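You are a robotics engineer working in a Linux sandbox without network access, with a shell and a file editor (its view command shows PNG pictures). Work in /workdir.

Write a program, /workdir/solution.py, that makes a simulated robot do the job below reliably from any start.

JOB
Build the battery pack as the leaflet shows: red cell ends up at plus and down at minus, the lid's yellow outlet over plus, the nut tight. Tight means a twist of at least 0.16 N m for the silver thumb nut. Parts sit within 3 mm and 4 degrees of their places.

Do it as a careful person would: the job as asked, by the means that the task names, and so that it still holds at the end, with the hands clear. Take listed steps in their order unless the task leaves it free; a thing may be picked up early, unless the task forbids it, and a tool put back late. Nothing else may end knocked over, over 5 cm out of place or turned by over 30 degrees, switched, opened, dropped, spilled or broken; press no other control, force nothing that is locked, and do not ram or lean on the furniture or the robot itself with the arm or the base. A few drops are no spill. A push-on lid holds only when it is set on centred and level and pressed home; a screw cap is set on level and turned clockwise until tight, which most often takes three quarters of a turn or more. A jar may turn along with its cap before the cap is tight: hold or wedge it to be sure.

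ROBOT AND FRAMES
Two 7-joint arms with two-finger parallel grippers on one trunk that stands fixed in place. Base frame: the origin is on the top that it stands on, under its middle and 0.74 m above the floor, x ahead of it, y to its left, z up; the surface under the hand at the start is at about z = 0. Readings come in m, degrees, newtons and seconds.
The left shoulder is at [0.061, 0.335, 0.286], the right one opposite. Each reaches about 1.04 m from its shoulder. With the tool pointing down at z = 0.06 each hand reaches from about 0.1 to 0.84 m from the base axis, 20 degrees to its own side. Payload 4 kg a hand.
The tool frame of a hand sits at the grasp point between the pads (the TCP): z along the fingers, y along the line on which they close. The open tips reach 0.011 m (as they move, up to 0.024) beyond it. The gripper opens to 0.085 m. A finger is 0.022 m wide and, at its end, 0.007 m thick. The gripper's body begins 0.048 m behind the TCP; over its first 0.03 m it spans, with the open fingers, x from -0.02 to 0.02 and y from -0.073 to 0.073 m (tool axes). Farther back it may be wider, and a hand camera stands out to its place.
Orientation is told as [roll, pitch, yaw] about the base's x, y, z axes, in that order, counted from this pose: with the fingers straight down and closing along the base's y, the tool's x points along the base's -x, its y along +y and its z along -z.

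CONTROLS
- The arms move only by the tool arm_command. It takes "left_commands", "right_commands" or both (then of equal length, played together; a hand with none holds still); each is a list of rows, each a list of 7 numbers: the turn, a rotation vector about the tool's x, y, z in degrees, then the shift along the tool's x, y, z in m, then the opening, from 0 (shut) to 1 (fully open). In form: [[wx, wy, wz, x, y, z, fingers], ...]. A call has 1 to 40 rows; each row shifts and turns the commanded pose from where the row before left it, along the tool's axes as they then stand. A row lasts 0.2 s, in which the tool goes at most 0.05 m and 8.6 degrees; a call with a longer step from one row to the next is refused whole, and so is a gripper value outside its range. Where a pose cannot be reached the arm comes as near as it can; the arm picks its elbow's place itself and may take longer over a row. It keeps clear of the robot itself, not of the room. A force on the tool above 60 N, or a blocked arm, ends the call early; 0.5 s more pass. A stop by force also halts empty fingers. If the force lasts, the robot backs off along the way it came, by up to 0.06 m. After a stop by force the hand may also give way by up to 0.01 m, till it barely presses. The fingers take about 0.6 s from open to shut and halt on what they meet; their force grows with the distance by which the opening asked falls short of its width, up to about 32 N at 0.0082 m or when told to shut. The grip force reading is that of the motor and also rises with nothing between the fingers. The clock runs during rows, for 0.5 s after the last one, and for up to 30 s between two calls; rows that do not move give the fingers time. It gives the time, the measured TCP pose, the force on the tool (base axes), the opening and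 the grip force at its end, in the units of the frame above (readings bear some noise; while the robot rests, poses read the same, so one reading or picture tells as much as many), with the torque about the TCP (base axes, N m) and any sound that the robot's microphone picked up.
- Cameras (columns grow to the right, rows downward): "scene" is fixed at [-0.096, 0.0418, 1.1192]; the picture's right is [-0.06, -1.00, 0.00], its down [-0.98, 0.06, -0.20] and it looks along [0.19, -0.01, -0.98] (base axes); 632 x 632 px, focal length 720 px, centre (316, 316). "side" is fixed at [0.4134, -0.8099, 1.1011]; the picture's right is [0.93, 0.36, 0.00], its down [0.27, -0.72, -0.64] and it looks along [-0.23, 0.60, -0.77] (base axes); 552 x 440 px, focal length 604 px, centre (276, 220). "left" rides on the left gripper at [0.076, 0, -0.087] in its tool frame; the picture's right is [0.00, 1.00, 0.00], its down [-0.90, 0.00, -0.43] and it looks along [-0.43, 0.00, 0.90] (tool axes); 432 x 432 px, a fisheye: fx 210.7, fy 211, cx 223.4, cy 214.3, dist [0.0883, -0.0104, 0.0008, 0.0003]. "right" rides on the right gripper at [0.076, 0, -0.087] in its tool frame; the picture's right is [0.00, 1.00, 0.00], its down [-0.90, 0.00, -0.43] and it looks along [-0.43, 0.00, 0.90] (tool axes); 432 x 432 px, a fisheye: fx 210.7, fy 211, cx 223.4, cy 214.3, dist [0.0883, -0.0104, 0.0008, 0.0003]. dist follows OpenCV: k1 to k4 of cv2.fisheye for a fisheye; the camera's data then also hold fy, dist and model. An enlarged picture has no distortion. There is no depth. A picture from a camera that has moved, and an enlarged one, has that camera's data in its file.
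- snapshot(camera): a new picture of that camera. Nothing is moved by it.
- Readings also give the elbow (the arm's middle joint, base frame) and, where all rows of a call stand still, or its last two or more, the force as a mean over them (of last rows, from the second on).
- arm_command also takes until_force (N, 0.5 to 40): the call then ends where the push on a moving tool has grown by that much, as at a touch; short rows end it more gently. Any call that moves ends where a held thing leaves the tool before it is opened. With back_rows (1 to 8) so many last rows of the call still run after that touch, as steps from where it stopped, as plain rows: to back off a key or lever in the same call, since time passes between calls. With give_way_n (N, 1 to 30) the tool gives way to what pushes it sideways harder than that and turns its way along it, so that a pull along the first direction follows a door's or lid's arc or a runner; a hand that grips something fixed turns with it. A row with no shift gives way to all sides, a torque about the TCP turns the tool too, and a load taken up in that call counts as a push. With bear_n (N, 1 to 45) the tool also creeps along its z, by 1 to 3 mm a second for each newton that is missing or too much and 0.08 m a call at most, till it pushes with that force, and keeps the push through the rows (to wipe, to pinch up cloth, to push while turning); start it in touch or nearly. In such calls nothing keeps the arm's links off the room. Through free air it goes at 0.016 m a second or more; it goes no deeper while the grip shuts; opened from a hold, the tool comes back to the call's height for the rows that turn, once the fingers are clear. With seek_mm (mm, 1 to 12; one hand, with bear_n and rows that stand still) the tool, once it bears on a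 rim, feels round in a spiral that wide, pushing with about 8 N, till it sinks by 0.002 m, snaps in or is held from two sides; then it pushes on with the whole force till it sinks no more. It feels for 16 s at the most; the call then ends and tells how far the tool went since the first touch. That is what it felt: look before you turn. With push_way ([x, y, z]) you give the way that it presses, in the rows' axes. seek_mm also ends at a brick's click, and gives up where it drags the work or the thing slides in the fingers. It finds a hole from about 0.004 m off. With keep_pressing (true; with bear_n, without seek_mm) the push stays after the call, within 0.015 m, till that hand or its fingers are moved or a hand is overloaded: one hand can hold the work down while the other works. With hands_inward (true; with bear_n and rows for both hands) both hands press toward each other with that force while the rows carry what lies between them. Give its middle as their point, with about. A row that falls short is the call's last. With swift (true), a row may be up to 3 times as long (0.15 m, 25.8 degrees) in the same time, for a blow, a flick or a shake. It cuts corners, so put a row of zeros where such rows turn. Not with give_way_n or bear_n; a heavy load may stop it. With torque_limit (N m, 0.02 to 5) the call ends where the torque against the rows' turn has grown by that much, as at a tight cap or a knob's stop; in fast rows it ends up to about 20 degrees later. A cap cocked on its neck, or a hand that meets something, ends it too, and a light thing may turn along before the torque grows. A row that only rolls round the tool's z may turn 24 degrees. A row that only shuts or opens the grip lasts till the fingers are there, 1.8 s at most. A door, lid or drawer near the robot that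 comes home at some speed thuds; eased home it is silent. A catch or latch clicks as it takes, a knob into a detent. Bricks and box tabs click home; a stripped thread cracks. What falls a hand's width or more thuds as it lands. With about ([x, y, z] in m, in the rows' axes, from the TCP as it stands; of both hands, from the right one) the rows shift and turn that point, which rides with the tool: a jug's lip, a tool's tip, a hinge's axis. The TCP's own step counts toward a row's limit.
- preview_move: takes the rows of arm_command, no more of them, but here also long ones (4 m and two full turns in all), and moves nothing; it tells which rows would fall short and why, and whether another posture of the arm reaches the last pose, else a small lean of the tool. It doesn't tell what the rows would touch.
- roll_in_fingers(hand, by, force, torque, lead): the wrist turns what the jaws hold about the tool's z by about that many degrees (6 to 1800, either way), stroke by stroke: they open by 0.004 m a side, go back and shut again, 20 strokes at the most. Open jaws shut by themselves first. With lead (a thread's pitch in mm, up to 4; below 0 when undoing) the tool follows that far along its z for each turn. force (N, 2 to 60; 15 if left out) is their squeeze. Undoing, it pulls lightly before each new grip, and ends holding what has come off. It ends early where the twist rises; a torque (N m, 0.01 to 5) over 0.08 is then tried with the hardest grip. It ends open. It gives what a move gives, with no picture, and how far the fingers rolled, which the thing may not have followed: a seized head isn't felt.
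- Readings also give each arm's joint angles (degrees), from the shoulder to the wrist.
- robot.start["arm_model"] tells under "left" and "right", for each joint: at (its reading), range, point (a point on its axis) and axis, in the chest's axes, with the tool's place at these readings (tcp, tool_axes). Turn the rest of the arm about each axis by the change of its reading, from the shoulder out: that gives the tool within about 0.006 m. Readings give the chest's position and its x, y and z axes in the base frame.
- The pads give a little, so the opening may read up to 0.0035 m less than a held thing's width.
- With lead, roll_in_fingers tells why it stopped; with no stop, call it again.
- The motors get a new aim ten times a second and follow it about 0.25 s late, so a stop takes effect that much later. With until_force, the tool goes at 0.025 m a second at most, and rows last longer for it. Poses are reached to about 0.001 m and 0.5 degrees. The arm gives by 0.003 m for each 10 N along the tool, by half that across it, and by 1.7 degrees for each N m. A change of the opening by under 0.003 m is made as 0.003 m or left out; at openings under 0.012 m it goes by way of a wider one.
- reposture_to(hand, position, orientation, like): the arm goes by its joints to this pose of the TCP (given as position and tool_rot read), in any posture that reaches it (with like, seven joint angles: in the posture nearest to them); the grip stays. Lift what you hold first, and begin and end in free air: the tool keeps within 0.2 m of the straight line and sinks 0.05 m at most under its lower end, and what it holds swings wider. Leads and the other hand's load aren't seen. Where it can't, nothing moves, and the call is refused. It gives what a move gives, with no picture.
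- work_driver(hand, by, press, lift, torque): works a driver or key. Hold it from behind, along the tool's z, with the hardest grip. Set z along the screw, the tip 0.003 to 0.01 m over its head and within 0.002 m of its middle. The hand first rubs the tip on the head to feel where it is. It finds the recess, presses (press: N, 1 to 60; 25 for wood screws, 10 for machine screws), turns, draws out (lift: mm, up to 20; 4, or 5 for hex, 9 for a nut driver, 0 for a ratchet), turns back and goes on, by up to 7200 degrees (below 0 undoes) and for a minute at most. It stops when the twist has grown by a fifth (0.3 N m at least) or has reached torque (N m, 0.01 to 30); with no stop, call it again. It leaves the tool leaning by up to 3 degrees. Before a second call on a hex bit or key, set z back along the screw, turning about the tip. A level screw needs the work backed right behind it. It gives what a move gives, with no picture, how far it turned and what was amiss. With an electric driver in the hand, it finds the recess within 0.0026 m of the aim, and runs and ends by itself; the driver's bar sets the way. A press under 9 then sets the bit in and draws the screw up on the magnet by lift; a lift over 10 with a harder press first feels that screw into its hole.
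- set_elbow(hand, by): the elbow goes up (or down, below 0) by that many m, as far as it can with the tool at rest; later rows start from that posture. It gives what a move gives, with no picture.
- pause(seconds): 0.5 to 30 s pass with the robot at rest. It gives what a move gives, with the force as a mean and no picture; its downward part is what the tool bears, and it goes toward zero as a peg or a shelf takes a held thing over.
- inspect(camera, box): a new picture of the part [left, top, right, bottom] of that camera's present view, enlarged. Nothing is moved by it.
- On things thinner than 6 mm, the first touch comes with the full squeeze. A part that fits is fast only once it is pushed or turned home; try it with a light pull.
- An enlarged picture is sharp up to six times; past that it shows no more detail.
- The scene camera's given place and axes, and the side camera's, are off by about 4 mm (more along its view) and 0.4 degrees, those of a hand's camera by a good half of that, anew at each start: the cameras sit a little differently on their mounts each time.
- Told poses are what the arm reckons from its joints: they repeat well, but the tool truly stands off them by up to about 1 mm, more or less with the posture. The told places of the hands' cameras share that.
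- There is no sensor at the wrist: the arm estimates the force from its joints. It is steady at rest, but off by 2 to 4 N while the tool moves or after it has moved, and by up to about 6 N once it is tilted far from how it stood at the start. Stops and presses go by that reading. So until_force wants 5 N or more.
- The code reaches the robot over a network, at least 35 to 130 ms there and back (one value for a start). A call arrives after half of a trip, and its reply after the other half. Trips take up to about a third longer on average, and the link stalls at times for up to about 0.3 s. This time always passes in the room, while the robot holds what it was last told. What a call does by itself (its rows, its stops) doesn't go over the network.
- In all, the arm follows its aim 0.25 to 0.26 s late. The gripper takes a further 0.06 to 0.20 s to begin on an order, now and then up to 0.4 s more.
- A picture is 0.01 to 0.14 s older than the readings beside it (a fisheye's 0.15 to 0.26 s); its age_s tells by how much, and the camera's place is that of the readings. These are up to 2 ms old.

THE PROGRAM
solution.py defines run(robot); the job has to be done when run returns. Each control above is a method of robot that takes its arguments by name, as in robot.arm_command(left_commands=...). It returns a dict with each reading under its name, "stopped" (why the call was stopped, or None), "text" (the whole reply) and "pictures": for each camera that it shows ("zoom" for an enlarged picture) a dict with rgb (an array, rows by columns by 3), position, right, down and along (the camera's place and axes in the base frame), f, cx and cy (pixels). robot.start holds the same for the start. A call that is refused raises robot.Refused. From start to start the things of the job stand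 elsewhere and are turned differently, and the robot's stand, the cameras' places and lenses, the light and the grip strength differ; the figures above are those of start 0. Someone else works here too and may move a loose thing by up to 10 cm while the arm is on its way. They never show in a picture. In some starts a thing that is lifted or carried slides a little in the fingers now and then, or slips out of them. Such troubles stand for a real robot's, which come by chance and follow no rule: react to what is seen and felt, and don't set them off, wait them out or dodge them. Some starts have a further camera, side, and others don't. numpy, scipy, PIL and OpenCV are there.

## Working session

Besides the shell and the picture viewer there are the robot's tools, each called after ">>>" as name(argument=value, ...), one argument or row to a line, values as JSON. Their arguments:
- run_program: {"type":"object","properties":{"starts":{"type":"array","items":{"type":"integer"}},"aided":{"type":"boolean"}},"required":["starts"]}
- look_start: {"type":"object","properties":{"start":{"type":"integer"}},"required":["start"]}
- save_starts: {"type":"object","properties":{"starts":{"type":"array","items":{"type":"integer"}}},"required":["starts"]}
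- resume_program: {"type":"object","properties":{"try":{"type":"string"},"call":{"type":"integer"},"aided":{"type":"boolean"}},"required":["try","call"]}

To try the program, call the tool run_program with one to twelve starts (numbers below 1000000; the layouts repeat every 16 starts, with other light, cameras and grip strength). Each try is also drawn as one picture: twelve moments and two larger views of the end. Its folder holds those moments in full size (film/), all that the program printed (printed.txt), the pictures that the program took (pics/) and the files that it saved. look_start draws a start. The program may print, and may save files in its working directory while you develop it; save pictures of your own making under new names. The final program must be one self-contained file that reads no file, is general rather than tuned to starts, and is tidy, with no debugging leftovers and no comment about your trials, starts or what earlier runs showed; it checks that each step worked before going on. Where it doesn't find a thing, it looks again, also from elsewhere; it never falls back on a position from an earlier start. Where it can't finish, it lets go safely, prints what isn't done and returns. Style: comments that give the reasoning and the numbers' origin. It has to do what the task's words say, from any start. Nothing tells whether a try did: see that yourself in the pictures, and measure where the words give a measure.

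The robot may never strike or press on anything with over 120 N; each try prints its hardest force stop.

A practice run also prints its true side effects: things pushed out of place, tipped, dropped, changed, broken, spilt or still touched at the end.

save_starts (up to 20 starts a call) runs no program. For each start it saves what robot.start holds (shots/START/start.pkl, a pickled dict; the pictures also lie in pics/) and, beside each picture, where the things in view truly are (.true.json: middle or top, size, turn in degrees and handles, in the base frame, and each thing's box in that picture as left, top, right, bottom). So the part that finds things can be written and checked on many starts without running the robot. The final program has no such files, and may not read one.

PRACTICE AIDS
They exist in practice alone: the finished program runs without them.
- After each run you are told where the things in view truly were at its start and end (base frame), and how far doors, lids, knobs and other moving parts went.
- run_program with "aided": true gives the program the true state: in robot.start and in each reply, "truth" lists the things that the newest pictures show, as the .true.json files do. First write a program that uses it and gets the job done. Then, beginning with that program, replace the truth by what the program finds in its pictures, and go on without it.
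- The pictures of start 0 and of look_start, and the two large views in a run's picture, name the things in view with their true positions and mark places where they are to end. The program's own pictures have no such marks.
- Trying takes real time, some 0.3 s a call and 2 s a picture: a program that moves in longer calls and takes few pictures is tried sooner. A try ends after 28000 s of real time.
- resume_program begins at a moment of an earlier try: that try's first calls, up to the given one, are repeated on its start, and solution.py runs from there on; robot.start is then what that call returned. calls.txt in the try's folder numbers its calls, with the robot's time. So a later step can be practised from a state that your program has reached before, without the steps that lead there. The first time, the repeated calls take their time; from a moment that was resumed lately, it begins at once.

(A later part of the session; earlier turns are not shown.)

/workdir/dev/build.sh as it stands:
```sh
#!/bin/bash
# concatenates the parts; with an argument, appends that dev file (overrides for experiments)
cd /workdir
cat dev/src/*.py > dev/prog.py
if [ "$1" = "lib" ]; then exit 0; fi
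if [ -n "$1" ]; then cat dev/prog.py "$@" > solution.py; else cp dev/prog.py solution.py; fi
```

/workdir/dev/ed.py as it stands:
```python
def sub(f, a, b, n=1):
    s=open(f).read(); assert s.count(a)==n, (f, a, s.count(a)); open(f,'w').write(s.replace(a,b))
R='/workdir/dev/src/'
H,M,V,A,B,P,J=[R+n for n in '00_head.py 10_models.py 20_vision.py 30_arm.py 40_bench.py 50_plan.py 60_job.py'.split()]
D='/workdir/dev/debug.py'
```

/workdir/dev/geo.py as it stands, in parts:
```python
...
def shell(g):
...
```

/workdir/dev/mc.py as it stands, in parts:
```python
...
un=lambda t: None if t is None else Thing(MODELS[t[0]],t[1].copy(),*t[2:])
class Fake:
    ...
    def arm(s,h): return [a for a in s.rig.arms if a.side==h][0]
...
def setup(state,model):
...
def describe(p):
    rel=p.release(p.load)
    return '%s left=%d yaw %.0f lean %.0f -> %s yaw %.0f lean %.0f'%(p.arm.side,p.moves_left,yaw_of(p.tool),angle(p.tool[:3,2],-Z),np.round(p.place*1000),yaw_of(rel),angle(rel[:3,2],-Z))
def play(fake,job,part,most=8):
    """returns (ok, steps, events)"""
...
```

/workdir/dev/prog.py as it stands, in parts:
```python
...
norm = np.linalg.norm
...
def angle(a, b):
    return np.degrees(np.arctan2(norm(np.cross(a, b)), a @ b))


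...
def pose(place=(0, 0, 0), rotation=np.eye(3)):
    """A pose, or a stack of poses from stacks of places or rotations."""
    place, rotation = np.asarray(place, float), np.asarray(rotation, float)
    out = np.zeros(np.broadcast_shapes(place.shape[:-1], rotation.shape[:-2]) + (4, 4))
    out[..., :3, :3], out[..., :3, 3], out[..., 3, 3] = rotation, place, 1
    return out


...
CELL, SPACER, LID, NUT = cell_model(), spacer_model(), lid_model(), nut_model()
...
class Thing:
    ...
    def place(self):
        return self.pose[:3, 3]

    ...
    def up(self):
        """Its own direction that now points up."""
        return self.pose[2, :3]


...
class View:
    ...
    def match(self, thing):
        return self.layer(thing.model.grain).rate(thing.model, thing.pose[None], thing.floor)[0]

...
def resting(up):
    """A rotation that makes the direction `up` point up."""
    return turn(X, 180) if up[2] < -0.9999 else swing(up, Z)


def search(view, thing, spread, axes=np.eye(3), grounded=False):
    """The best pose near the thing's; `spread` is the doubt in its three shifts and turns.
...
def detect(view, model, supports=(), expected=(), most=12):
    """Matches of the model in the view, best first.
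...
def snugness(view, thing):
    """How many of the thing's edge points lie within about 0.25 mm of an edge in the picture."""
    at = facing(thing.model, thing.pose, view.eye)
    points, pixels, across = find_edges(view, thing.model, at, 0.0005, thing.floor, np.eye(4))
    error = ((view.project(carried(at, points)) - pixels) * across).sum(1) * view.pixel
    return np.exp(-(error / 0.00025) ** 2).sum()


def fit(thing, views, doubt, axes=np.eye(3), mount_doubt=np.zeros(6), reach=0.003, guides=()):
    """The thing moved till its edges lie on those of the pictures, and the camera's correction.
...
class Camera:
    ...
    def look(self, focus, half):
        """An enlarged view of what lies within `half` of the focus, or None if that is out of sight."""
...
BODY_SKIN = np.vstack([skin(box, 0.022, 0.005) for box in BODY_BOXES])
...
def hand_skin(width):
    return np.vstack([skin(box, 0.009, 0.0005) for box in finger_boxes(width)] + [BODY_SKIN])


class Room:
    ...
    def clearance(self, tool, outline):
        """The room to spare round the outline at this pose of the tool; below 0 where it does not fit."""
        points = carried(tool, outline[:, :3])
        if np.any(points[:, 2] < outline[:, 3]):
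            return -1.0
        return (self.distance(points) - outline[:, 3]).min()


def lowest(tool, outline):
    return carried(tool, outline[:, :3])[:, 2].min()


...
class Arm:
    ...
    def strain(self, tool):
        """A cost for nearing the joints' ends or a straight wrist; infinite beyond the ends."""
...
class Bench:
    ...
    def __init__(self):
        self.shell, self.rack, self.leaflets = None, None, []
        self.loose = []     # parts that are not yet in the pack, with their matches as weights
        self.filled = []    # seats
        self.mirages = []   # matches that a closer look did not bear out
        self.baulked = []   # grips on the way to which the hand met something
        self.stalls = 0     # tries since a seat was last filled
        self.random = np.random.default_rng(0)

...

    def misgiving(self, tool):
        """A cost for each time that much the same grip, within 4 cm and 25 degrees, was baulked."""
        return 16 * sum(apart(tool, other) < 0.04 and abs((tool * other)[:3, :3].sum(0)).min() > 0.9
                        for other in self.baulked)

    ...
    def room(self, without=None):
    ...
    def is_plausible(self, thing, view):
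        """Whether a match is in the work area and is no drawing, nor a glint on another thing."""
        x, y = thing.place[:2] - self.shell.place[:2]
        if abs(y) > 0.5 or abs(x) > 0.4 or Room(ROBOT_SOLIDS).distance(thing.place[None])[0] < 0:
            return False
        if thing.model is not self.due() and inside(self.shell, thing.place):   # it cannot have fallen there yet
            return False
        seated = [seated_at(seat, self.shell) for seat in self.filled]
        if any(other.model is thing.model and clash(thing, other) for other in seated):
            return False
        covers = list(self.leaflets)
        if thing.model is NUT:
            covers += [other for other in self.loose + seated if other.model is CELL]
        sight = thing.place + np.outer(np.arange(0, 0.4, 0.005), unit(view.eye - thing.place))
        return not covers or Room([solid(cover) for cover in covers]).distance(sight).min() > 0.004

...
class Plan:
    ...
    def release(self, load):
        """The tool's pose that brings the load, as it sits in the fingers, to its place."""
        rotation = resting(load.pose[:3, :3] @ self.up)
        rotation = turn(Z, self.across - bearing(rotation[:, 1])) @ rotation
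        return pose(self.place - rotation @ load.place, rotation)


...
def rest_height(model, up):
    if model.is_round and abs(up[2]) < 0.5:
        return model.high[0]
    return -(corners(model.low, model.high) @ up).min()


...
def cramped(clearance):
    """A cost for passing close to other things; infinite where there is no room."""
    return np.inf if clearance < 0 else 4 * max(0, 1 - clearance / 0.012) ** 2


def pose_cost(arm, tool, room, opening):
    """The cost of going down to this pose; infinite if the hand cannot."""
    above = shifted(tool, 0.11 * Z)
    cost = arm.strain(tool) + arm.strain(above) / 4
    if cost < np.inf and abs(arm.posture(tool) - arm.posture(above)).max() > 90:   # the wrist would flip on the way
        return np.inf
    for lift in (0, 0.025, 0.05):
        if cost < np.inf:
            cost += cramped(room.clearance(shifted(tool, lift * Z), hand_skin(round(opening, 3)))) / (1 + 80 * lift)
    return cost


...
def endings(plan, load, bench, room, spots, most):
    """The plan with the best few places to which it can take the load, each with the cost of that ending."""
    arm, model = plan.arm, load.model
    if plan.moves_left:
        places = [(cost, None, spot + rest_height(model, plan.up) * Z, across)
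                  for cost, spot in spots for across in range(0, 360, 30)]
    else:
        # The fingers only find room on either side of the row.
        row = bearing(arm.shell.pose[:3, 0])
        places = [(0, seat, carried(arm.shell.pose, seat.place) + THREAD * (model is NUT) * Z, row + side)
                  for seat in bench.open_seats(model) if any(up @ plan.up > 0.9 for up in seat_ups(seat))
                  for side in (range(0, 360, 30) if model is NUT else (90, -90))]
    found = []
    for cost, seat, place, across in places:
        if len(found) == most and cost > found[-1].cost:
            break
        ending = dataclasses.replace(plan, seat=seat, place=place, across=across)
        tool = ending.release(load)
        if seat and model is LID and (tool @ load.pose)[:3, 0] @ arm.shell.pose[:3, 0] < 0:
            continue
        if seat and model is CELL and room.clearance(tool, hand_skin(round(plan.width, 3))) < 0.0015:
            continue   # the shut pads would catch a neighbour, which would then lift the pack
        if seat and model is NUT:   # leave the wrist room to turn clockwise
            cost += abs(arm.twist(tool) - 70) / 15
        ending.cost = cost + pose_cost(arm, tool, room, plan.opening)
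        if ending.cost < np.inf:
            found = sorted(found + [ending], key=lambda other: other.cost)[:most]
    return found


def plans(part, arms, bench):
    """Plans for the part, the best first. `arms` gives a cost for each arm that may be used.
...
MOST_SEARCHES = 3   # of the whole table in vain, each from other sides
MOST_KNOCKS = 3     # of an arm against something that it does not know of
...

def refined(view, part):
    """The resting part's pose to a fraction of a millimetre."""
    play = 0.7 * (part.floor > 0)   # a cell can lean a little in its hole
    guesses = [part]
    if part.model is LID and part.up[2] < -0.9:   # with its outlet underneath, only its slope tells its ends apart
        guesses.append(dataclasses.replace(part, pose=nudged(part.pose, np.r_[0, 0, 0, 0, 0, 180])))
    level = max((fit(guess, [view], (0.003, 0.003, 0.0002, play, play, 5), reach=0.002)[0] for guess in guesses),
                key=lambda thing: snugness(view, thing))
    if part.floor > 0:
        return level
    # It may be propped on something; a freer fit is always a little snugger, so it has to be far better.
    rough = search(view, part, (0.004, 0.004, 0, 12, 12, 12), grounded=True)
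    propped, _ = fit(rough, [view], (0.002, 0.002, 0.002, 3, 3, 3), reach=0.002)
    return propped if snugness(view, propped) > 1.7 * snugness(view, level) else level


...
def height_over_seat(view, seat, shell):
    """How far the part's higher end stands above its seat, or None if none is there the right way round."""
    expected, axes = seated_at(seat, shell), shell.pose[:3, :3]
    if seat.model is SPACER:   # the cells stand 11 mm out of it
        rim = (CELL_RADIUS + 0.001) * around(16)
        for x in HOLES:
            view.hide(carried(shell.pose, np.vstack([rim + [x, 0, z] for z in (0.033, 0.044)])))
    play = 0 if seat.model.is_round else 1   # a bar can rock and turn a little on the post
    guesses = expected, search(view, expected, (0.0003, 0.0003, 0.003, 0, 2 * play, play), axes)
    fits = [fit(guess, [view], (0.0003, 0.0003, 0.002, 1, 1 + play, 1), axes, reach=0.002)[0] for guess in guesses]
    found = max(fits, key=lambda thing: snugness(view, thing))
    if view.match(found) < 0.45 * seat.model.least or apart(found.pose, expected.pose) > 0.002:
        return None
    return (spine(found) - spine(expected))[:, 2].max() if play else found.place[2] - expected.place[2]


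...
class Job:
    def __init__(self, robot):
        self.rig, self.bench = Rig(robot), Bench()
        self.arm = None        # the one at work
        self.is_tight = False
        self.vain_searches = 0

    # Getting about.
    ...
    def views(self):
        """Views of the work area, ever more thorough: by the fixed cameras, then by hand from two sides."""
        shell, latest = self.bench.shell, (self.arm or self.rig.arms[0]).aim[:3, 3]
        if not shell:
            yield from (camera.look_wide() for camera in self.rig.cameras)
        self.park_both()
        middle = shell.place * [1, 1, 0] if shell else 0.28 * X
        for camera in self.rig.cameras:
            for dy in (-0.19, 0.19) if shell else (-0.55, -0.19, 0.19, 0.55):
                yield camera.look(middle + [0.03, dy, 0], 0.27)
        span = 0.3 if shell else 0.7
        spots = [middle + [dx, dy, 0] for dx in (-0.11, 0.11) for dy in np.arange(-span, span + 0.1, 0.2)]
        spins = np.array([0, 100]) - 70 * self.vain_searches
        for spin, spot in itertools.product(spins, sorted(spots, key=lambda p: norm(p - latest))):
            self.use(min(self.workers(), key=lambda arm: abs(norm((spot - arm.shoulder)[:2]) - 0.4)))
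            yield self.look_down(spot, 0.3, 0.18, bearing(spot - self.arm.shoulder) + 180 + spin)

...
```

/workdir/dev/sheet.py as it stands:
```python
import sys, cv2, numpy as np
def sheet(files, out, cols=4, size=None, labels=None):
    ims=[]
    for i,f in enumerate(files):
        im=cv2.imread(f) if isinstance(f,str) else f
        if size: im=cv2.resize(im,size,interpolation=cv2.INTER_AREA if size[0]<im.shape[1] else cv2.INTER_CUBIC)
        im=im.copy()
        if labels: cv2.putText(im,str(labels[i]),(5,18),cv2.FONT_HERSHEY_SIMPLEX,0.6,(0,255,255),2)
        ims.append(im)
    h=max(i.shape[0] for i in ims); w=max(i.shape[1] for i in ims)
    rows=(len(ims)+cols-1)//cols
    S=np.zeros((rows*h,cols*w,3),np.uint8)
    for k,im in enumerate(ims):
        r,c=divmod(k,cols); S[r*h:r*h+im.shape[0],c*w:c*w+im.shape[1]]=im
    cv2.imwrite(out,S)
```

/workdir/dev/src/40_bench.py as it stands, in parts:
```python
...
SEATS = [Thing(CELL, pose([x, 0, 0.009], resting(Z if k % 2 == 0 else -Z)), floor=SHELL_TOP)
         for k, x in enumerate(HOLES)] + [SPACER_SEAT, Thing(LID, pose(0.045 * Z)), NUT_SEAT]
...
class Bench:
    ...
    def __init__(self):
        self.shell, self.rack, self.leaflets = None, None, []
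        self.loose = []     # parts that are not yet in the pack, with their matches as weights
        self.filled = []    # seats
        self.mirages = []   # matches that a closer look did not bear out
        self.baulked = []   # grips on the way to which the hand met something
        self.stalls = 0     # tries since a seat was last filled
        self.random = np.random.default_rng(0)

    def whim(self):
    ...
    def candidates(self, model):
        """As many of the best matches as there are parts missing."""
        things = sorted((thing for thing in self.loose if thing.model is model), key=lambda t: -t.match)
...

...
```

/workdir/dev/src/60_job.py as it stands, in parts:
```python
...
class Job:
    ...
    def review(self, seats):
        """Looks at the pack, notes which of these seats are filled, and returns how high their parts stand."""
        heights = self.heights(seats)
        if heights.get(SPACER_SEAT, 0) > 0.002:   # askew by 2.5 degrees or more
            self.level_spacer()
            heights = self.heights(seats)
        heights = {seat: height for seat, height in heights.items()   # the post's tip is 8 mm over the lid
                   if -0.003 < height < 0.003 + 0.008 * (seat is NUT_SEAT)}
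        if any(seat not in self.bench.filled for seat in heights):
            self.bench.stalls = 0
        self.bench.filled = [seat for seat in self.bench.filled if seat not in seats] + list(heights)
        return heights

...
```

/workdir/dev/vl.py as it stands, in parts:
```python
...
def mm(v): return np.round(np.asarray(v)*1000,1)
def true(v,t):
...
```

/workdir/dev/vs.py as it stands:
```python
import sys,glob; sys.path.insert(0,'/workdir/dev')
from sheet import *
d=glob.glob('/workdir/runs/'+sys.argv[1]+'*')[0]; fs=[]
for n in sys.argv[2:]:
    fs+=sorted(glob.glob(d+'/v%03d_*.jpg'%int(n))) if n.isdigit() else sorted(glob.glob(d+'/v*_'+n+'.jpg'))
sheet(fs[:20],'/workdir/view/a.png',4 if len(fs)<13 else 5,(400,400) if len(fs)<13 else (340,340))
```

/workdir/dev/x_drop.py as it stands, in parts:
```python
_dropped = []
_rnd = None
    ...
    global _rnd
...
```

```bash
cd /workdir; grep -E "STEP|PLAN|SETBACK|ADAPT|refined|REFUSED|text:|left the tool" runs/045_start9/log.txt | cut -c1-190 | awk '{c=$0; sub(/.* c/,"",c)} NR>88' | head -120; grep -E " note " runs/045_start9/log.txt | tail -50 | cut -c1-170
```

```text
[1107.6 c600 r469]   stop: row 5 (right hand): the held thing left the tool;  [0.0913, -0.7171, 0.1116] F [-2.5, 0.5, -2.3] T [-0.06, -0.28, -0.07] w 0.0
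[1109.0 c600 r469] SETBACK the cell slipped out of the fingers
[1136.9 c613 r479] STEP filled [1, 2, 3] loose l0.40(275,-175,14) n0.95(174,-343,10) c0.78(118,-692,10) s0.97(265,-603,5) l0.70(357,-559,6)
[1149.1 c618 r482]  refined v97 cell m0.80 [ 115.5 -694.2   10.6] up[ 1.   -0.02  0.  ] b52.8 | true [0.115, -0.693, 0.011] tilt 90 yaw 54.0
[1149.1 c620 r483] PLAN right cell left=1 pick yaw -41 lean 29 tw -59 z 33.0 -> [ 389.4 -710.3   35. ] yaw 90 lean 65 tw -4
[1177.0 c634 r490]   REFUSED reposture_to it found no way there; nothing moved {'hand': 'right', 'position': [0.33897200391313714, -0.7491493688880345, 0.16878887405555915], 'orientation': [
[1187.2 c640 r496] ADAPTED right cell left=1 pick yaw -41 lean 29 tw -59 z 33.0 -> [ 229.4 -790.3   35. ] yaw 150 lean 65 tw 7
[1208.6 c647 r503] STEP filled [1, 2, 3] loose l0.40(275,-175,14) n0.95(174,-343,10) s0.97(265,-603,5) l0.70(357,-559,6) c1.00(229,-791,36)
[1223.7 c655 r507]  refined v100 cell m0.79 [ 228.5 -790.    35. ] up[0. 0. 1.] b149.3 | true [0.229, -0.79, 0.035] tilt 0 yaw -155.0
[1223.7 c657 r507] PLAN right cell left=0 pick yaw -106 lean 18 tw 105 z 61.7 -> [ 249.5 -388.3   43. ] yaw 90 lean 18 tw -23
[1261.4 c670 r519] ADAPTED right cell left=1 pick yaw -106 lean 18 tw 105 z 61.7 -> [389.4 -70.3  35. ] yaw -30 lean 18 tw 67
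[1280.5 c676 r524] STEP filled [1, 2, 3] loose l0.40(275,-175,14) n0.95(174,-343,10) s0.97(265,-603,5) l0.70(357,-559,6) c1.00(389,-70,34)
[1290.6 c681 r528]  refined v103 cell m0.68 [389.3 -70.2  35. ] up[0. 0. 1.] b34.2 | true [0.389, -0.071, 0.035] tilt 0 yaw -79.0
[1290.6 c683 r529] PLAN right cell left=0 pick yaw -41 lean 18 tw 61 z 61.8 -> [ 249.5 -388.3   43. ] yaw 90 lean 18 tw -23
[1308.1 c693 r533]   stop: stopped (right hand): the held thing left the tool [0.3956, -0.2303, 0.1727] F [-0.3, -1.8, -2.9] T [0.18, 0.03, -0.06] w 0.0
[1308.1 c693 r533]   text: heard: thud
[1310.7 c693 r533] SETBACK the cell slipped out of the fingers
[1322.7 c702 r545] STEP filled [1, 2, 3] loose l0.69(357,-559,7) c0.82(430,-161,10) s0.56(265,-603,5) l0.53(276,-175,14) n0.96(174,-343,10)
[1334.1 c705 r548]  refined v108 cell m0.82 [ 425.9 -161.1   10.4] up[ 1.   -0.03  0.  ] b-26.5 | true [0.426, -0.161, 0.011] tilt 90 yaw 154.0
[1334.1 c707 r548] PLAN right cell left=2 pick yaw -116 lean 0 tw 37 z 25.3 -> [ 269.4 -770.3   10.5] yaw 120 lean 0 tw 4
[1359.2 c722 r558] ADAPTED right cell left=1 pick yaw -116 lean 0 tw 37 z 25.3 -> [ 249.4 -790.3   10.5] yaw 180 lean 0 tw 66
[1373.0 c726 r562] STEP filled [1, 2, 3] loose l0.69(357,-559,7) s0.56(265,-603,5) l0.53(276,-175,14) n0.96(174,-343,10) c1.00(249,-790,10)
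[1379.3 c731 r565]  refined v111 cell m0.81 [ 249.3 -793.7   10.4] up[1.   0.04 0.  ] b89.6 | true [0.249, -0.793, 0.011] tilt 90 yaw 90.0
[1379.3 c733 r565] PLAN right cell left=1 pick yaw 180 lean 35 tw 37 z 27.4 -> [ 229.4 -790.3   35. ] yaw 150 lean 55 tw 2
[1411.5 c751 r578] ADAPTED right cell left=1 pick yaw 180 lean 35 tw 37 z 27.4 -> [ 249.4 -790.3   35. ] yaw 90 lean 55 tw -11
[1430.1 c757 r585] STEP filled [1, 2, 3] loose l0.69(357,-559,7) s0.56(265,-603,5) l0.53(276,-175,14) n0.96(174,-343,10) c1.00(249,-790,34)
[1444.0 c765 r589]  refined v114 cell m0.69 [ 249.7 -789.2   35. ] up[0. 0. 1.] b-14.8 | true [0.249, -0.789, 0.035] tilt 0 yaw 78.0
[1444.0 c767 r589] PLAN right cell left=0 pick yaw 30 lean 18 tw -57 z 61.7 -> [ 249.5 -388.3   43. ] yaw 90 lean 18 tw -23
[1463.0 c777 r595]   stop: stopped (right hand): the held thing left the tool [0.3307, -0.5735, 0.1753] F [-1.9, -0.5, 0.1] T [0.02, -0.22, -0.16] w 0.0
[1463.0 c777 r595]   text: heard: thud
[1464.9 c777 r595] SETBACK the cell slipped out of the fingers
[1479.1 c786 r603] STEP filled [1, 2, 3] loose l0.53(276,-175,14) n0.96(174,-343,10) c0.73(302,-681,10) s0.97(265,-603,5) l0.69(355,-559,6)
[1490.0 c790 r607]  refined v118 cell m0.84 [ 298.6 -681.8   10.5] up[1.   0.01 0.  ] b-38.6 | true [0.298, -0.682, 0.011] tilt 90 yaw 142.0
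[1490.0 c792 r608] PLAN right cell left=1 pick yaw 51 lean 45 tw -27 z 26.3 -> [389.4 -90.3  35. ] yaw 180 lean 45 tw -11
[1514.8 c806 r615]   stop: stopped (right hand): the held thing left the tool [0.3418, -0.1517, 0.3477] F [-1.5, 0.2, 0.0] T [0.02, -0.12, -0.04] w 0.0
[1514.8 c806 r615]   text: heard: thud
[1517.2 c806 r615] SETBACK the cell slipped out of the fingers
[1664.1 c873 r711] STEP filled [1, 2, 3] loose l0.42(417,34,14) n0.53(447,-9,12) n0.71(447,31,12) l0.44(271,-175,14) n0.77(169,-342,10) l0.66(352,-559,7) s0.81(261,-604,5)
[1800.5 c936 r805] SETBACK the cell is nowhere to be seen
[1964.0 c1004 r909] STEP filled [1, 2, 3] loose l0.54(418,40,14) n0.72(447,42,12) n0.91(171,-344,10) l0.78(352,-559,7) s0.85(262,-605,5)
[2109.2 c1068 r1008] SETBACK the cell is nowhere to be seen
[2269.8 c1134 r1108] STEP filled [1, 2, 3] loose l0.28(264,-226,14) n0.87(170,-344,10) n0.76(447,26,12) n0.71(447,-10,12) l0.52(173,31,14) l0.65(352,-559,7) s0.86(261,-605,5)
[2412.8 c1196 r1208] SETBACK the cell is nowhere to be seen
[2195.0 c1102 r1064]  note v213 s0.96(262,-603,5) l0.55(351,-559,7) 
[2200.8 c1105 r1067]  note v214 s0.78(261,-604,5) 
[2209.9 c1109 r1073]  note v215 n0.88(170,-342,10) 
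[2217.0 c1112 r1079]  note v216 l0.50(264,-226,14) n0.94(170,-344,10) 
[2225.5 c1115 r1085]  note v217 s0.95(261,-603,5) l0.75(351,-559,7) 
[2233.3 c1118 r1090]  note v218 s0.96(261,-604,5) n0.87(170,-344,10) 
[2244.8 c1123 r1096]  note v219 n0.76(447,26,12) n0.71(447,-10,12) 
[2251.6 c1126 r1101]  note v220 l0.52(173,31,14) 
[2263.5 c1131 r1105]  note v221 s0.94(261,-604,5) l0.65(352,-559,7) 
[2269.8 c1134 r1108]  note v222 s0.86(261,-605,5) 
[2279.8 c1139 r1115]  note v223 s0.97(265,-603,5) l0.69(355,-559,6) 
[2279.8 c1140 r1120]  note v224 s0.57(267,-603,5) l0.53(276,-172,14) n0.95(174,-343,10) 
[2279.8 c1141 r1124]  note v225 s0.92(256,-601,5) l0.79(346,-556,6) n0.87(164,-340,10) 
[2279.8 c1142 r1129]  note v226 s0.76(256,-601,5) l0.81(346,-556,6) n0.88(164,-340,10) 
[2304.9 c1147 r1133]  note v227 s0.78(261,-604,5) 
[2309.3 c1150 r1137]  note v228 s0.95(260,-604,5) l0.65(351,-559,7) 
[2316.4 c1153 r1141]  note v229 s0.96(262,-603,5) l0.57(352,-559,7) 
[2322.1 c1156 r1147]  note v230 s0.98(261,-603,5) l0.78(351,-558,7) 
[2329.6 c1159 r1152]  note v231 n0.94(169,-343,10) 
[2336.7 c1162 r1159]  note v232 l0.53(269,-194,14) n0.93(170,-343,10) 
[2346.8 c1166 r1164]  note v233 l0.52(171,47,14) 
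[2353.6 c1169 r1169]  note v234  
[2365.1 c1174 r1173]  note v235 s0.86(261,-605,5) 
[2369.6 c1177 r1177]  note v236 s0.96(261,-604,5) n0.86(170,-344,10) 
[2376.2 c1180 r1181]  note v237 s0.93(262,-604,5) l0.65(352,-559,7) 
[2381.3 c1183 r1186]  note v238 s0.95(261,-603,5) l0.73(351,-559,7) 
[2388.5 c1186 r1193]  note v239 l0.50(264,-227,14) n0.93(170,-344,10) 
[2396.8 c1189 r1199]  note v240 n0.89(170,-342,10) 
[2406.3 c1193 r1204]  note v241 l0.51(173,38,14) 
[2412.8 c1196 r1208]  note v242 n0.76(447,26,12) 
[2426.6 c1204 r1218]  note v244 s0.97(265,-603,5) l0.69(355,-559,6) 
[2426.6 c1205 r1223]  note v245 s0.56(267,-603,5) l0.52(276,-174,14) n0.95(174,-343,10) 
[2426.6 c1206 r1226]  note v246 s0.92(256,-601,5) l0.80(345,-556,6) n0.86(164,-340,10) 
[2426.6 c1207 r1231]  note v247 s0.76(256,-601,5) l0.81(346,-556,6) n0.88(164,-341,10) 
[2448.2 c1210 r1237]  note v248 s0.68(261,-602,5) l0.64(350,-559,7) n0.74(170,-343,10) 
[2455.0 c1213 r1242]  note v249 n0.93(170,-343,10) 
[2463.3 c1217 r1248]  note v250 s0.94(262,-602,5) l0.75(352,-559,7) 
[2470.3 c1220 r1252]  note v251 s0.96(261,-604,5) n0.81(170,-344,10) 
[2481.4 c1225 r1258]  note v252 l0.61(270,-176,14) 
[2488.1 c1228 r1263]  note v253  
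[2499.7 c1233 r1268]  note v254 s0.95(262,-603,5) l0.51(352,-558,7) 
[2504.9 c1236 r1271]  note v255 s0.55(261,-604,5) 
[2520.8 c1240 r1278]  note v256  
[2528.2 c1243 r1284]  note v257 n0.94(170,-343,10) 
[2535.4 c1246 r1288]  note v258 s0.98(261,-603,5) l0.70(352,-559,7) 
[2541.8 c1249 r1292]  note v259 s0.96(261,-604,5) n0.87(170,-344,10) 
[2552.3 c1254 r1297]  note v260 l0.50(414,46,14) 
[2558.8 c1257 r1302]  note v261 n0.84(168,-347,12) 
[2570.9 c1262 r1306]  note v262 s0.88(262,-604,5) l0.71(352,-559,7) 
[2576.1 c1265 r1309]  note v263 s0.94(261,-604,5) 
```

```bash
cd /workdir; python3 - <<'E'
import sys; sys.path.insert(0,'dev')
from ed import *
sub(P,'''        if seat and model is CELL and room.clearance(tool, hand_skin(round(plan.width, 3))) < 0.0015:
            continue   # the shut pads would catch a neighbour, which would then lift the pack
''','''        if seat and model is CELL:   # shut pads that catch a neighbour would lift the pack; better take a move more
            cost += np.interp(room.clearance(tool, hand_skin(round(plan.width, 3))), (-0.0005, 0, 0.0015), (45, 20, 0))
''')
sub(P,'''        places = [(cost, None, spot + rest_height(model, plan.up) * Z, across)
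                  for cost, spot in spots for across in range(0, 360, 30)]
''','''        spots = sorted(((cost + 6 * norm(spot - plan.part.place), spot) for cost, spot in spots), key=lambda s: s[0])
        places = [(cost, None, spot + rest_height(model, plan.up) * Z, across)
                  for cost, spot in spots for across in range(0, 360, 30)]
''')
sub(P,'''    cost = arm.strain(tool) + arm.strain(above) / 4
''','''    cost = arm.strain(tool) + arm.strain(above) / 4 + cramped(lowest(tool, BODY_SKIN) - 0.005)
''')
# widening search
sub(B,'''        self.random = np''','''        self.vain_searches = 0
        self.random = np''')
sub(B,'''    def misgiving(self, tool):''','''    def range(self):
        """How far to either side of the shell a part is sought; one that has fallen may have rolled on."""
        return 0.5 + 0.2 * self.vain_searches

    def misgiving(self, tool):''')
sub(B,'''        if abs(y) > 0.5 or''','''        if abs(y) > self.range() or''')
sub(J,'''        self.vain_searches = 0
''','')
s=open(J).read().replace('self.vain_searches','self.bench.vain_searches'); open(J,'w').write(s)
sub(J,'''            for dy in (-0.19, 0.19) if shell else (-0.55, -0.19, 0.19, 0.55):
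                yield camera.look(middle + [0.03, dy, 0], 0.27)
        span = 0.3 if shell else 0.7
        spots = [middle + [dx, dy, 0] for dx in (-0.11, 0.11) for dy in np.arange(-span, span + 0.1, 0.2)]
''','''            for dy in (-0.19, 0.19, -0.55, 0.55)[:2 if span < 0.4 else 4]:
                yield camera.look(middle + [0.03, dy, 0], 0.27)
        spots = [middle + [dx, dy, 0] for dx in (-0.11, 0.11) for dy in np.arange(-span, span + 0.1, 0.2)]
''')
sub(J,'''        middle = shell.place * [1, 1, 0] if shell else 0.28 * X
''','''        middle, span = (shell.place * [1, 1, 0], self.bench.range() - 0.2) if shell else (0.28 * X, 0.7)
''')
sub(J,'''        return self.bench.vain_searches >= MOST_SEARCHES or any(len(arm.dead_ends) >= MOST_KNOCKS for arm in self.rig.arms)''',
'''        knocks = sum(len(arm.dead_ends) for arm in self.rig.arms)
        return self.bench.vain_searches >= MOST_SEARCHES or knocks >= MOST_KNOCKS''')
E
dev/build.sh lib; awk 'length>120' dev/prog.py; cat dev/r4.py | head -40
```

```text
import sys; sys.path.insert(0,'/workdir/dev')
import mc
from mc import *
import cProfile,pstats
state=pickle.load(open('runs/033_start25/state_294.pkl','rb'))
mc.START=pickle.load(open('shots/105/start.pkl','rb'))
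rnd=np.random.default_rng(0)
for k in range(int(sys.argv[1])):
    fake,job=setup(state,NUT); b=job.bench
    b.loose=[Thing(NUT,pose(np.array([.1712,-.3425,.0105])+(k>0)*rnd.normal(0,[.015,.015,0])))]; t=time.time()
    p=b.loose[0].place.copy()
    if k<0:
        pr=cProfile.Profile(); pr.enable()
    r=play(fake,job,b.loose[0]); print(p,r,fake.short,round(time.time()-t,1))
    if k<0:
        pr.disable(); pstats.Stats(pr).sort_stats('cumtime').print_stats(18)
```

```bash
cd /workdir; sed -i 's/def range(self)/def breadth(self)/; s/self\.range()/self.breadth()/' dev/src/40_bench.py; sed -i 's/self\.bench\.range()/self.bench.breadth()/' dev/src/60_job.py; python3 - <<'E'
import sys; sys.path.insert(0,'dev')
from ed import *
sub(J,'''            self.bench.stalls = 0
''','''            self.bench.stalls = self.bench.vain_searches = 0
''')
sub(B,'''        self.stalls = 0     # tries since a seat was last filled
        self.vain_searches = 0
''','''        self.stalls = self.vain_searches = 0   # tries and fruitless searches since a seat was last filled
''')
E
dev/build.sh lib; cat > dev/r7.py <<'E'
import sys; sys.path.insert(0,'/workdir/dev')
import mc
from mc import *
def load(run,call):
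    state=pickle.load(open(f'runs/{run}/state_{call}.pkl','rb')); mc.START=pickle.load(open(f'runs/{run}/start0.pkl','rb'))
    fake,job=setup(state,CELL); b=job.bench; b.filled=[SEATS[i] for i in state['filled']]; b.loose=[un(t) for t in state['loose']]
    return fake,job
for run,call in (('044_start14',342),('045_start9',344),('045_start9',786),('045_start9',282),('045_start9',702)):
    fake,job=load(run,call); b=job.bench; part=b.candidates(CELL)[0]
    for p in itertools.islice(plans(part,{job.rig.arms[0]:0},b),3):
        print('   %.1f'%p.cost,describe(p), '%.2f'%(1000*b.room(without=part).clearance(p.release(p.load),hand_skin(.021))))
    print(run,call,play(fake,job,part))
E
python3 dev/r7.py
```

```text
   40.1 right left=1 yaw 30 lean 35 -> [ 199. -780.   35.] yaw 150 lean 55 28.07
   40.9 right left=1 yaw 30 lean 45 -> [ 199. -840.   35.] yaw 120 lean 45 62.20
   40.9 right left=1 yaw 30 lean 45 -> [ 199. -840.   35.] yaw 90 lean 45 62.53
044_start14 342 (True, 2, ['right left=1 yaw 30 lean 35 -> [ 199. -780.   35.] yaw 150 lean 55', 'right left=0 yaw 104 lean 0 -> [ 199. -538.   43.] yaw 90 lean 0'])
   3.9 right left=0 yaw 123 lean 18 -> [ 250. -388.   43.] yaw 90 lean 18 1.51
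   3.9 right left=0 yaw 108 lean 18 -> [ 250. -388.   43.] yaw 90 lean 18 1.51
   3.9 right left=0 yaw 138 lean 18 -> [ 250. -388.   43.] yaw 90 lean 18 1.51
045_start9 344 (True, 1, ['right left=0 yaw 123 lean 18 -> [ 250. -388.   43.] yaw 90 lean 18'])
   41.0 right left=1 yaw 51 lean 45 -> [ 349. -730.   35.] yaw 150 lean 45 44.28
   41.0 right left=1 yaw 51 lean 45 -> [ 349. -730.   35.] yaw 90 lean 45 35.16
   41.1 right left=1 yaw 51 lean 35 -> [ 349. -730.   35.] yaw 90 lean 55 16.25
045_start9 786 (True, 2, ['right left=1 yaw 51 lean 45 -> [ 349. -730.   35.] yaw 150 lean 45', 'right left=0 yaw 120 lean 18 -> [ 250. -388.   43.] yaw 90 lean 18'])
   41.8 right left=1 yaw 90 lean 25 -> [ 289. -770.   35.] yaw 150 lean 65 29.39
   42.0 right left=1 yaw 90 lean 25 -> [ 349. -790.   35.] yaw 90 lean 65 23.88
   43.4 right left=1 yaw 90 lean 25 -> [ 349. -730.   35.] yaw 90 lean 65 15.15
045_start9 282 (True, 2, ['right left=1 yaw 90 lean 25 -> [ 289. -770.   35.] yaw 150 lean 65', 'right left=0 yaw 120 lean 18 -> [ 250. -388.   43.] yaw 90 lean 18'])
   59.1 right left=1 yaw -121 lean 29 -> [ 409. -710.   35.] yaw 180 lean 65 21.23
   59.3 right left=1 yaw -121 lean 29 -> [ 209. -770.   35.] yaw 150 lean 65 58.25
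   62.0 right left=2 yaw -117 lean 0 -> [389. -70.  10.] yaw -150 lean 0 13.86
045_start9 702 (True, 2, ['right left=1 yaw -121 lean 29 -> [ 409. -710.   35.] yaw 180 lean 65', 'right left=0 yaw 165 lean 18 -> [ 250. -388.   43.] yaw 90 lean 18'])
```

```bash
cd /workdir; cat dev/vl.py; python3 dev/vs.py 045_start9 33 52 34 35
```

```text
import sys,glob,pickle,time,re; sys.path.insert(0,'/workdir/dev')
from prog import *
from sheet import sheet
np.set_printoptions(suppress=True, linewidth=200)
M={m.name:m for m in (CELL,SPACER,LID,NUT,SHELL,RACK)}
NAMES={'cell':'green cell','spacer':'blue cell spacer','lid':'black contact lid','nut':'silver thumb nut','shell':'white pack shell','rack':'wooden cell rack','leaflet':'leaflet'}
def load(run,n=None):
    f=run if n is None else glob.glob('/workdir/runs/'+run+'*')[0]+'/v%03d.pkl'%n
    d=pickle.load(open(f,'rb')); pic=dict(d['pic']); pic['rgb']=cv2.imdecode(pic['rgb'],-1)
    v=View(pic,d['focus'],d['mount'],d['gains'],d['blinds']); v.d=d; v.pic=pic; v.tool=d['tool']
    v.load=Thing(M[d['load'][0]],d['load'][1]) if d['load'] else None
    v.shell=Thing(SHELL,d['shell']) if d['shell'] is not None else None
    return v
def img(v,k=1,mask=True):
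    im=np.clip(v.rgb,0,255).astype(np.uint8)[:,:,::-1].copy()
    if mask: im[v.shown==0]=im[v.shown==0]//4*3+np.uint8([0,0,30])
    return cv2.resize(im,None,fx=k,fy=k,interpolation=cv2.INTER_CUBIC)
def draw(im,view,t,col=(0,255,255),k=1,label=True):
    at=facing(t.model,t.pose,view.eye); e=t.model.edges
    P=carried(at,e[:,:3]); tw=view.eye-P
    vis=(np.maximum(*[(e[:,i:i+3]@at[:3,:3].T*tw).sum(1) for i in(6,9)])>0)&(P[:,2]>t.floor)
    for u,v in np.clip(view.project(P[vis]),-99,9999): cv2.circle(im,(int(round((u+.5)*k-.5)),int(round((v+.5)*k-.5))),1,col,-1)
    u,v=view.project(t.place)[0]*k
    if label: cv2.putText(im,'%s %.2f'%(t.model.name[:2],view.match(t)),(int(np.clip(u,0,im.shape[1]-70))+8,int(np.clip(v,15,im.shape[0]))),cv2.FONT_HERSHEY_SIMPLEX,.5,(255,0,255),2)
    return im
def mm(v): return np.round(np.asarray(v)*1000,1)
def true(v,t):
    c=[q for q in v.d['truth'] or [] if q['name']==NAMES[t.model.name]]
    return min(c,key=lambda q:norm(q['centre']-t.place)) if c else None
```

View /workdir/view/a.png

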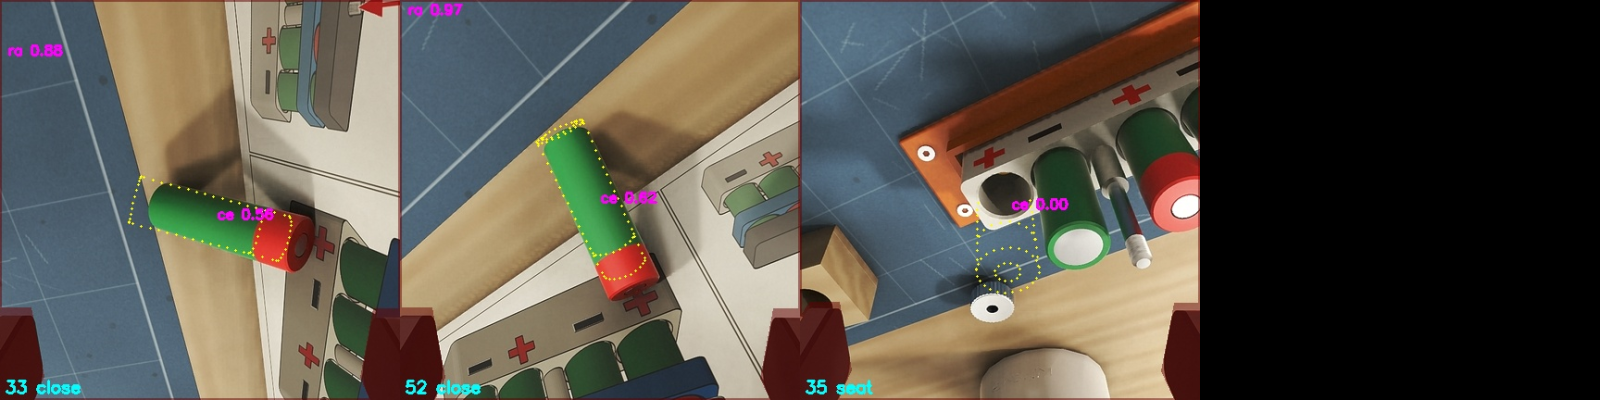

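```bash
cd /workdir; cat > dev/r8.py <<'E'
import sys; sys.path.insert(0,'/workdir/dev')
from vl import *
def refined2(view, part):
    play = 0.7 * (part.floor > 0)
    level = fit(part, [view], (0.003, 0.003, 0.0002, play, play, 5), reach=0.002)[0]
    out=[level]
    for s in (1,2.5):
        rough = search(view, part, s*np.array((0.004, 0.004, 0, 12, 12, 12)), grounded=True)
        out.append(fit(rough, [view], (0.002, 0.002, 0.002, 3, 3, 3), reach=0.002)[0])
    return out
for run,ns in (('045_start9',(33,40,47,52,57,60,82,97,108,118,63,66,69,72)),):
    for n in ns:
        v=load(run,n); part=max(detect(v,CELL,most=5),key=lambda t:t.match-5*norm(t.place-v.focus))
        t=true(v,part)
        print(n,t and (t['centre'],t['tilt']),' | '.join('%s tilt %.0f m%.2f s%.0f'%(mm(r.place),angle(r.pose[:3,2],Z),v.match(r),snugness(v,r)) for r in refined2(v,part)))
E
python3 dev/r8.py
```

```text
33 ([0.459, -0.31, 0.03], 50) [ 453.1 -314.6   10.5] tilt 90 m0.48 s16 | [ 454.2 -311.3   20.3] tilt 70 m0.59 s21 | [ 459.3 -310.    29.8] tilt 49 m0.85 s56
40 ([0.459, -0.31, 0.03], 50) [ 453.1 -314.8   10.5] tilt 90 m0.48 s18 | [ 453.8 -311.3   20.2] tilt 71 m0.59 s19 | [ 459.3 -310.    29.8] tilt 49 m0.85 s55
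47 ([0.459, -0.31, 0.03], 50) [ 453.3 -314.7   10.5] tilt 90 m0.50 s16 | [ 454.1 -311.    21.1] tilt 71 m0.63 s20 | [ 459.3 -310.    30. ] tilt 49 m0.85 s52
52 ([0.459, -0.31, 0.03], 50) [ 460.2 -314.5   10.5] tilt 90 m0.54 s24 | [ 458.3 -310.6   24.5] tilt 69 m0.74 s24 | [ 459.4 -310.7   25.9] tilt 58 m0.82 s45
57 ([0.35, -0.815, 0.011], 90) [ 350.7 -815.5   10.5] tilt 90 m0.81 s55 | [ 350.7 -815.7   10.7] tilt 89 m0.81 s61 | [ 350.7 -815.6   10.6] tilt 89 m0.81 s61
60 ([0.208, -0.77, 0.01], 90) [ 208.5 -770.6   10.4] tilt 90 m0.67 s44 | [ 208.2 -770.7    8.9] tilt 90 m0.65 s59 | [ 208.2 -770.7    8.9] tilt 90 m0.65 s59
82 ([0.335, -0.446, 0.011], 90) [ 334.9 -445.9   10.5] tilt 90 m0.80 s50 | [ 335.4 -446.3   11.6] tilt 88 m0.79 s65 | [ 335.4 -446.3   11.6] tilt 88 m0.79 s65
97 ([0.115, -0.693, 0.011], 90) [ 115.5 -694.2   10.5] tilt 90 m0.77 s38 | [ 115.8 -694.4   11.9] tilt 92 m0.79 s46 | [ 115.8 -694.3   11.8] tilt 92 m0.77 s45
108 ([0.426, -0.161, 0.011], 90) [ 425.8 -161.1   10.4] tilt 90 m0.82 s58 | [ 425.9 -161.1   10.1] tilt 89 m0.82 s58 | [ 425.9 -161.2    9.9] tilt 90 m0.82 s59
118 ([0.298, -0.682, 0.011], 90) [ 298.6 -681.8   10.5] tilt 90 m0.82 s54 | [ 298.2 -682.4   12. ] tilt 88 m0.84 s72 | [ 298.3 -682.3   11.7] tilt 88 m0.83 s72
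63 ([0.289, -0.771, 0.035], 0) [ 289.3 -771.9   35. ] tilt 0 m0.80 s53 | [ 289.6 -771.4   34. ] tilt 1 m0.82 s61 | [ 288.9 -751.1   33.9] tilt 31 m0.73 s14
66 ([0.229, -0.77, 0.035], 0) [ 229.3 -770.9   35. ] tilt 0 m0.77 s52 | [ 229.3 -770.4   33.9] tilt 0 m0.81 s60 | [ 225.5 -752.    33.7] tilt 29 m0.81 s15
69 ([0.369, -0.231, 0.035], 0) [ 369.8 -230.9   35. ] tilt 0 m0.83 s51 | [ 370.2 -230.9   35.5] tilt 0 m0.83 s58 | [ 370.  -230.9   35.5] tilt 0 m0.83 s54
72 ([0.209, -0.77, 0.035], 0) [ 209.1 -770.2   35. ] tilt 0 m0.61 s51 | [ 209.1 -770.2   35.1] tilt 0 m0.61 s53 | [ 194.  -775.3   35.8] tilt 26 m0.64 s15
```

```bash
cd /workdir; python3 - <<'E'
import sys; sys.path.insert(0,'dev')
from ed import *
sub(J,'''    rough = search(view, part, (0.004, 0.004, 0, 12, 12, 12), grounded=True)
    propped, _ = fit(rough, [view], (0.002, 0.002, 0.002, 3, 3, 3), reach=0.002)
''','''    guesses = [search(view, part, np.array([0.004, 0.004, 0, 12, 12, 12]) * scale, grounded=True) for scale in (1, 2.5)]
    propped = snuggest(view, guesses, (0.002, 0.002, 0.002, 3, 3, 3))
''')
sub(J,'''    level = max((fit(guess, [view], (0.003, 0.003, 0.0002, play, play, 5), reach=0.002)[0] for guess in guesses),
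                key=lambda thing: snugness(view, thing))
''','''    level = snuggest(view, guesses, (0.003, 0.003, 0.0002, play, play, 5))
''')
sub(J,'''    fits = [fit(guess, [view], (0.0003, 0.0003, 0.002, 1, 1 + play, 1), axes, reach=0.002)[0] for guess in guesses]
    found = max(fits, key=lambda thing: snugness(view, thing))
''','''    found = snuggest(view, guesses, (0.0003, 0.0003, 0.002, 1, 1 + play, 1), axes)
''')
sub(J,'''def refined(view, part):''','''def snuggest(view, guesses, doubt, axes=np.eye(3)):
    """The best of the fits that start from these guesses."""
    fits = [fit(guess, [view], doubt, axes, reach=0.002)[0] for guess in guesses]
    return max(fits, key=lambda thing: snugness(view, thing))


def refined(view, part):''')
E
dev/build.sh lib; awk 'length>120' dev/prog.py; cat > dev/r9.py <<'E'
"""re-run refined() on all logged close views with truth; report those that are off"""
import sys; sys.path.insert(0,'/workdir/dev')
from vl import *
import collections
cnt=collections.Counter(); T=time.time()
logs=sorted(glob.glob('/workdir/runs/0[2-4]*/log.txt'))[::-1][int(sys.argv[1])::2]
for f in logs:
    for l in open(f):
        m=re.search(r'refined v(\d+) (\w+) m[\d.]+ \[([^\]]*)\] up\[([^\]]*)\]',l)
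        if not m or time.time()-T>520: continue
        n=int(m[1]); model=M[m[2]]; p=np.array(m[3].split(),float)/1000; up=np.array(m[4].split(),float)
        if model is CELL and (p[2]>.038 or cnt['cell']>1.2*cnt['nut']+10): continue
        try: v=load(f.replace('log.txt','v%03d.pkl'%n))
        except Exception: continue
        c=[t for t in detect(v,model,expected=[p],most=0)]
        if not c: continue
        part=c[0]
        if model is NUT:
            u=min(model.rests,key=lambda r:abs(r[0][2]-up[2]))
            part=search(v,Thing(model,pose([p[0],p[1],u[1]],resting(u[0]))),(0.002,0.002,0,0,0,180*(abs(u[0][2])<1)))
        r=refined(v,part); cnt[model.name]+=1
        if abs(r.up[2]-part.up[2])>0.02 or angle(r.pose[:3,2],part.pose[:3,2])>8 or abs(r.place[2]-part.place[2])>.0007:
            t=true(v,r); print(f.split('/')[-2],n,model.name,mm(r.place),'tilt %.0f'%angle(r.pose[:3,2],Z),'was',mm(p),'true',t and (t['centre'],t['tilt']),flush=True)
print(cnt)
E
export OMP_NUM_THREADS=1 OPENBLAS_NUM_THREADS=1; python3 dev/r9.py 0 > /tmp/a.txt 2>&1 & python3 dev/r9.py 1 > /tmp/b.txt 2>&1; wait; cat /tmp/a.txt /tmp/b.txt
```

```text
045_start9 33 cell [ 459.4 -309.9   30. ] tilt 49 was [ 453.1 -314.6   10.5] true ([0.459, -0.31, 0.03], 50)
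045_start9 40 cell [ 459.2 -310.1   29.7] tilt 49 was [ 453.1 -314.7   10.5] true ([0.459, -0.31, 0.03], 50)
045_start9 47 cell [ 459.3 -310.1   29.9] tilt 49 was [ 453.3 -314.7   10.5] true ([0.459, -0.31, 0.03], 50)
045_start9 52 cell [ 458.9 -310.4   27. ] tilt 55 was [ 460.3 -314.5   10.5] true ([0.459, -0.31, 0.03], 50)
045_start14 38 nut [ 274.2 -570.8    9.2] tilt 2 was [ 276.2 -572.6   12.2] true ([0.275, -0.569, 0.008], 0)
033_start42 47 spacer [285.2 -66.9  15.2] tilt 21 was [283.5 -65.7   5.5] true ([0.284, -0.065, 0.014], 158)
033_start42 55 spacer [284.8 -65.4  14.6] tilt 22 was [284.4 -64.8   5.5] true ([0.284, -0.065, 0.014], 158)
033_start42 56 spacer [285.4 -67.1  15.4] tilt 21 was [283.8 -66.    5.5] true ([0.284, -0.065, 0.014], 158)
033_start42 64 spacer [284.9 -65.4  14.6] tilt 22 was [284.6 -65.3   5.5] true ([0.284, -0.065, 0.014], 158)
030_start30 92 nut [ 178.8 -799.8   13.3] tilt 92 was [ 179.  -799.9   12.3] true ([0.176, -0.8, 0.012], 90)
025_start26 1 lid [354.5  -4.4  11.6] tilt 175 was [354.9  -4.9  11.5] true ([0.352, -0.004, 0.008], 175)
025_start26 5 lid [354.4  -4.4  11.6] tilt 175 was [354.7  -4.9  11.5] true ([0.352, -0.004, 0.008], 175)
Counter({'nut': 70, 'lid': 65, 'cell': 47, 'spacer': 26})
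045_start3 80 nut [ 408.4 -162.6   13.2] tilt 90 was [ 403.3 -160.6    5.5] true ([0.054, -0.499, 0.008], 0)
045_start3 129 nut [ 409.8 -162.9   12.8] tilt 89 was [ 404.4 -160.7    5.5] true ([0.054, -0.499, 0.008], 0)
044_start9 22 cell [ 263.7 -291.5   25.3] tilt 50 was [ 259.5 -292.9   10.5] true ([0.266, -0.291, 0.03], 50)
044_start9 31 cell [ 259.4 -339.8    7. ] tilt 92 was [ 259.5 -339.8    7.4] true ([0.261, -0.339, 0.011], 90)
044_start9 150 nut [ 167.3 -344.9    6.2] tilt 1 was [ 167.4 -344.8    6.4] true ([0.17, -0.343, 0.008], 0)
033_start22 38 spacer [ 325.2 -459.9   27.9] tilt 22 was [ 325.2 -459.9   27.9] true ([0.326, -0.461, 0.027], 22)
024_start26 43 lid [353.7  -3.8  11.6] tilt 175 was [353.7  -3.7  11.6] true ([0.351, -0.003, 0.008], 175)
024_start26 50 lid [355.5  -2.3  11.6] tilt 175 was [354.9  -1.5  11.5] true ([0.353, -0.002, 0.008], 175)
024_start26 58 lid [426.  -37.3  15. ] tilt 175 was [425.9 -36.2  11.5] true ([0.423, -0.036, 0.008], 175)
Counter({'cell': 55, 'nut': 48, 'lid': 42, 'spacer': 24})
```

```bash
cd /workdir; rm -rf dev/src_v5a; cp -r dev/src dev/src_v5; dev/build.sh dev/debug.py dev/x_drop.py
```

```text
(no output)
```

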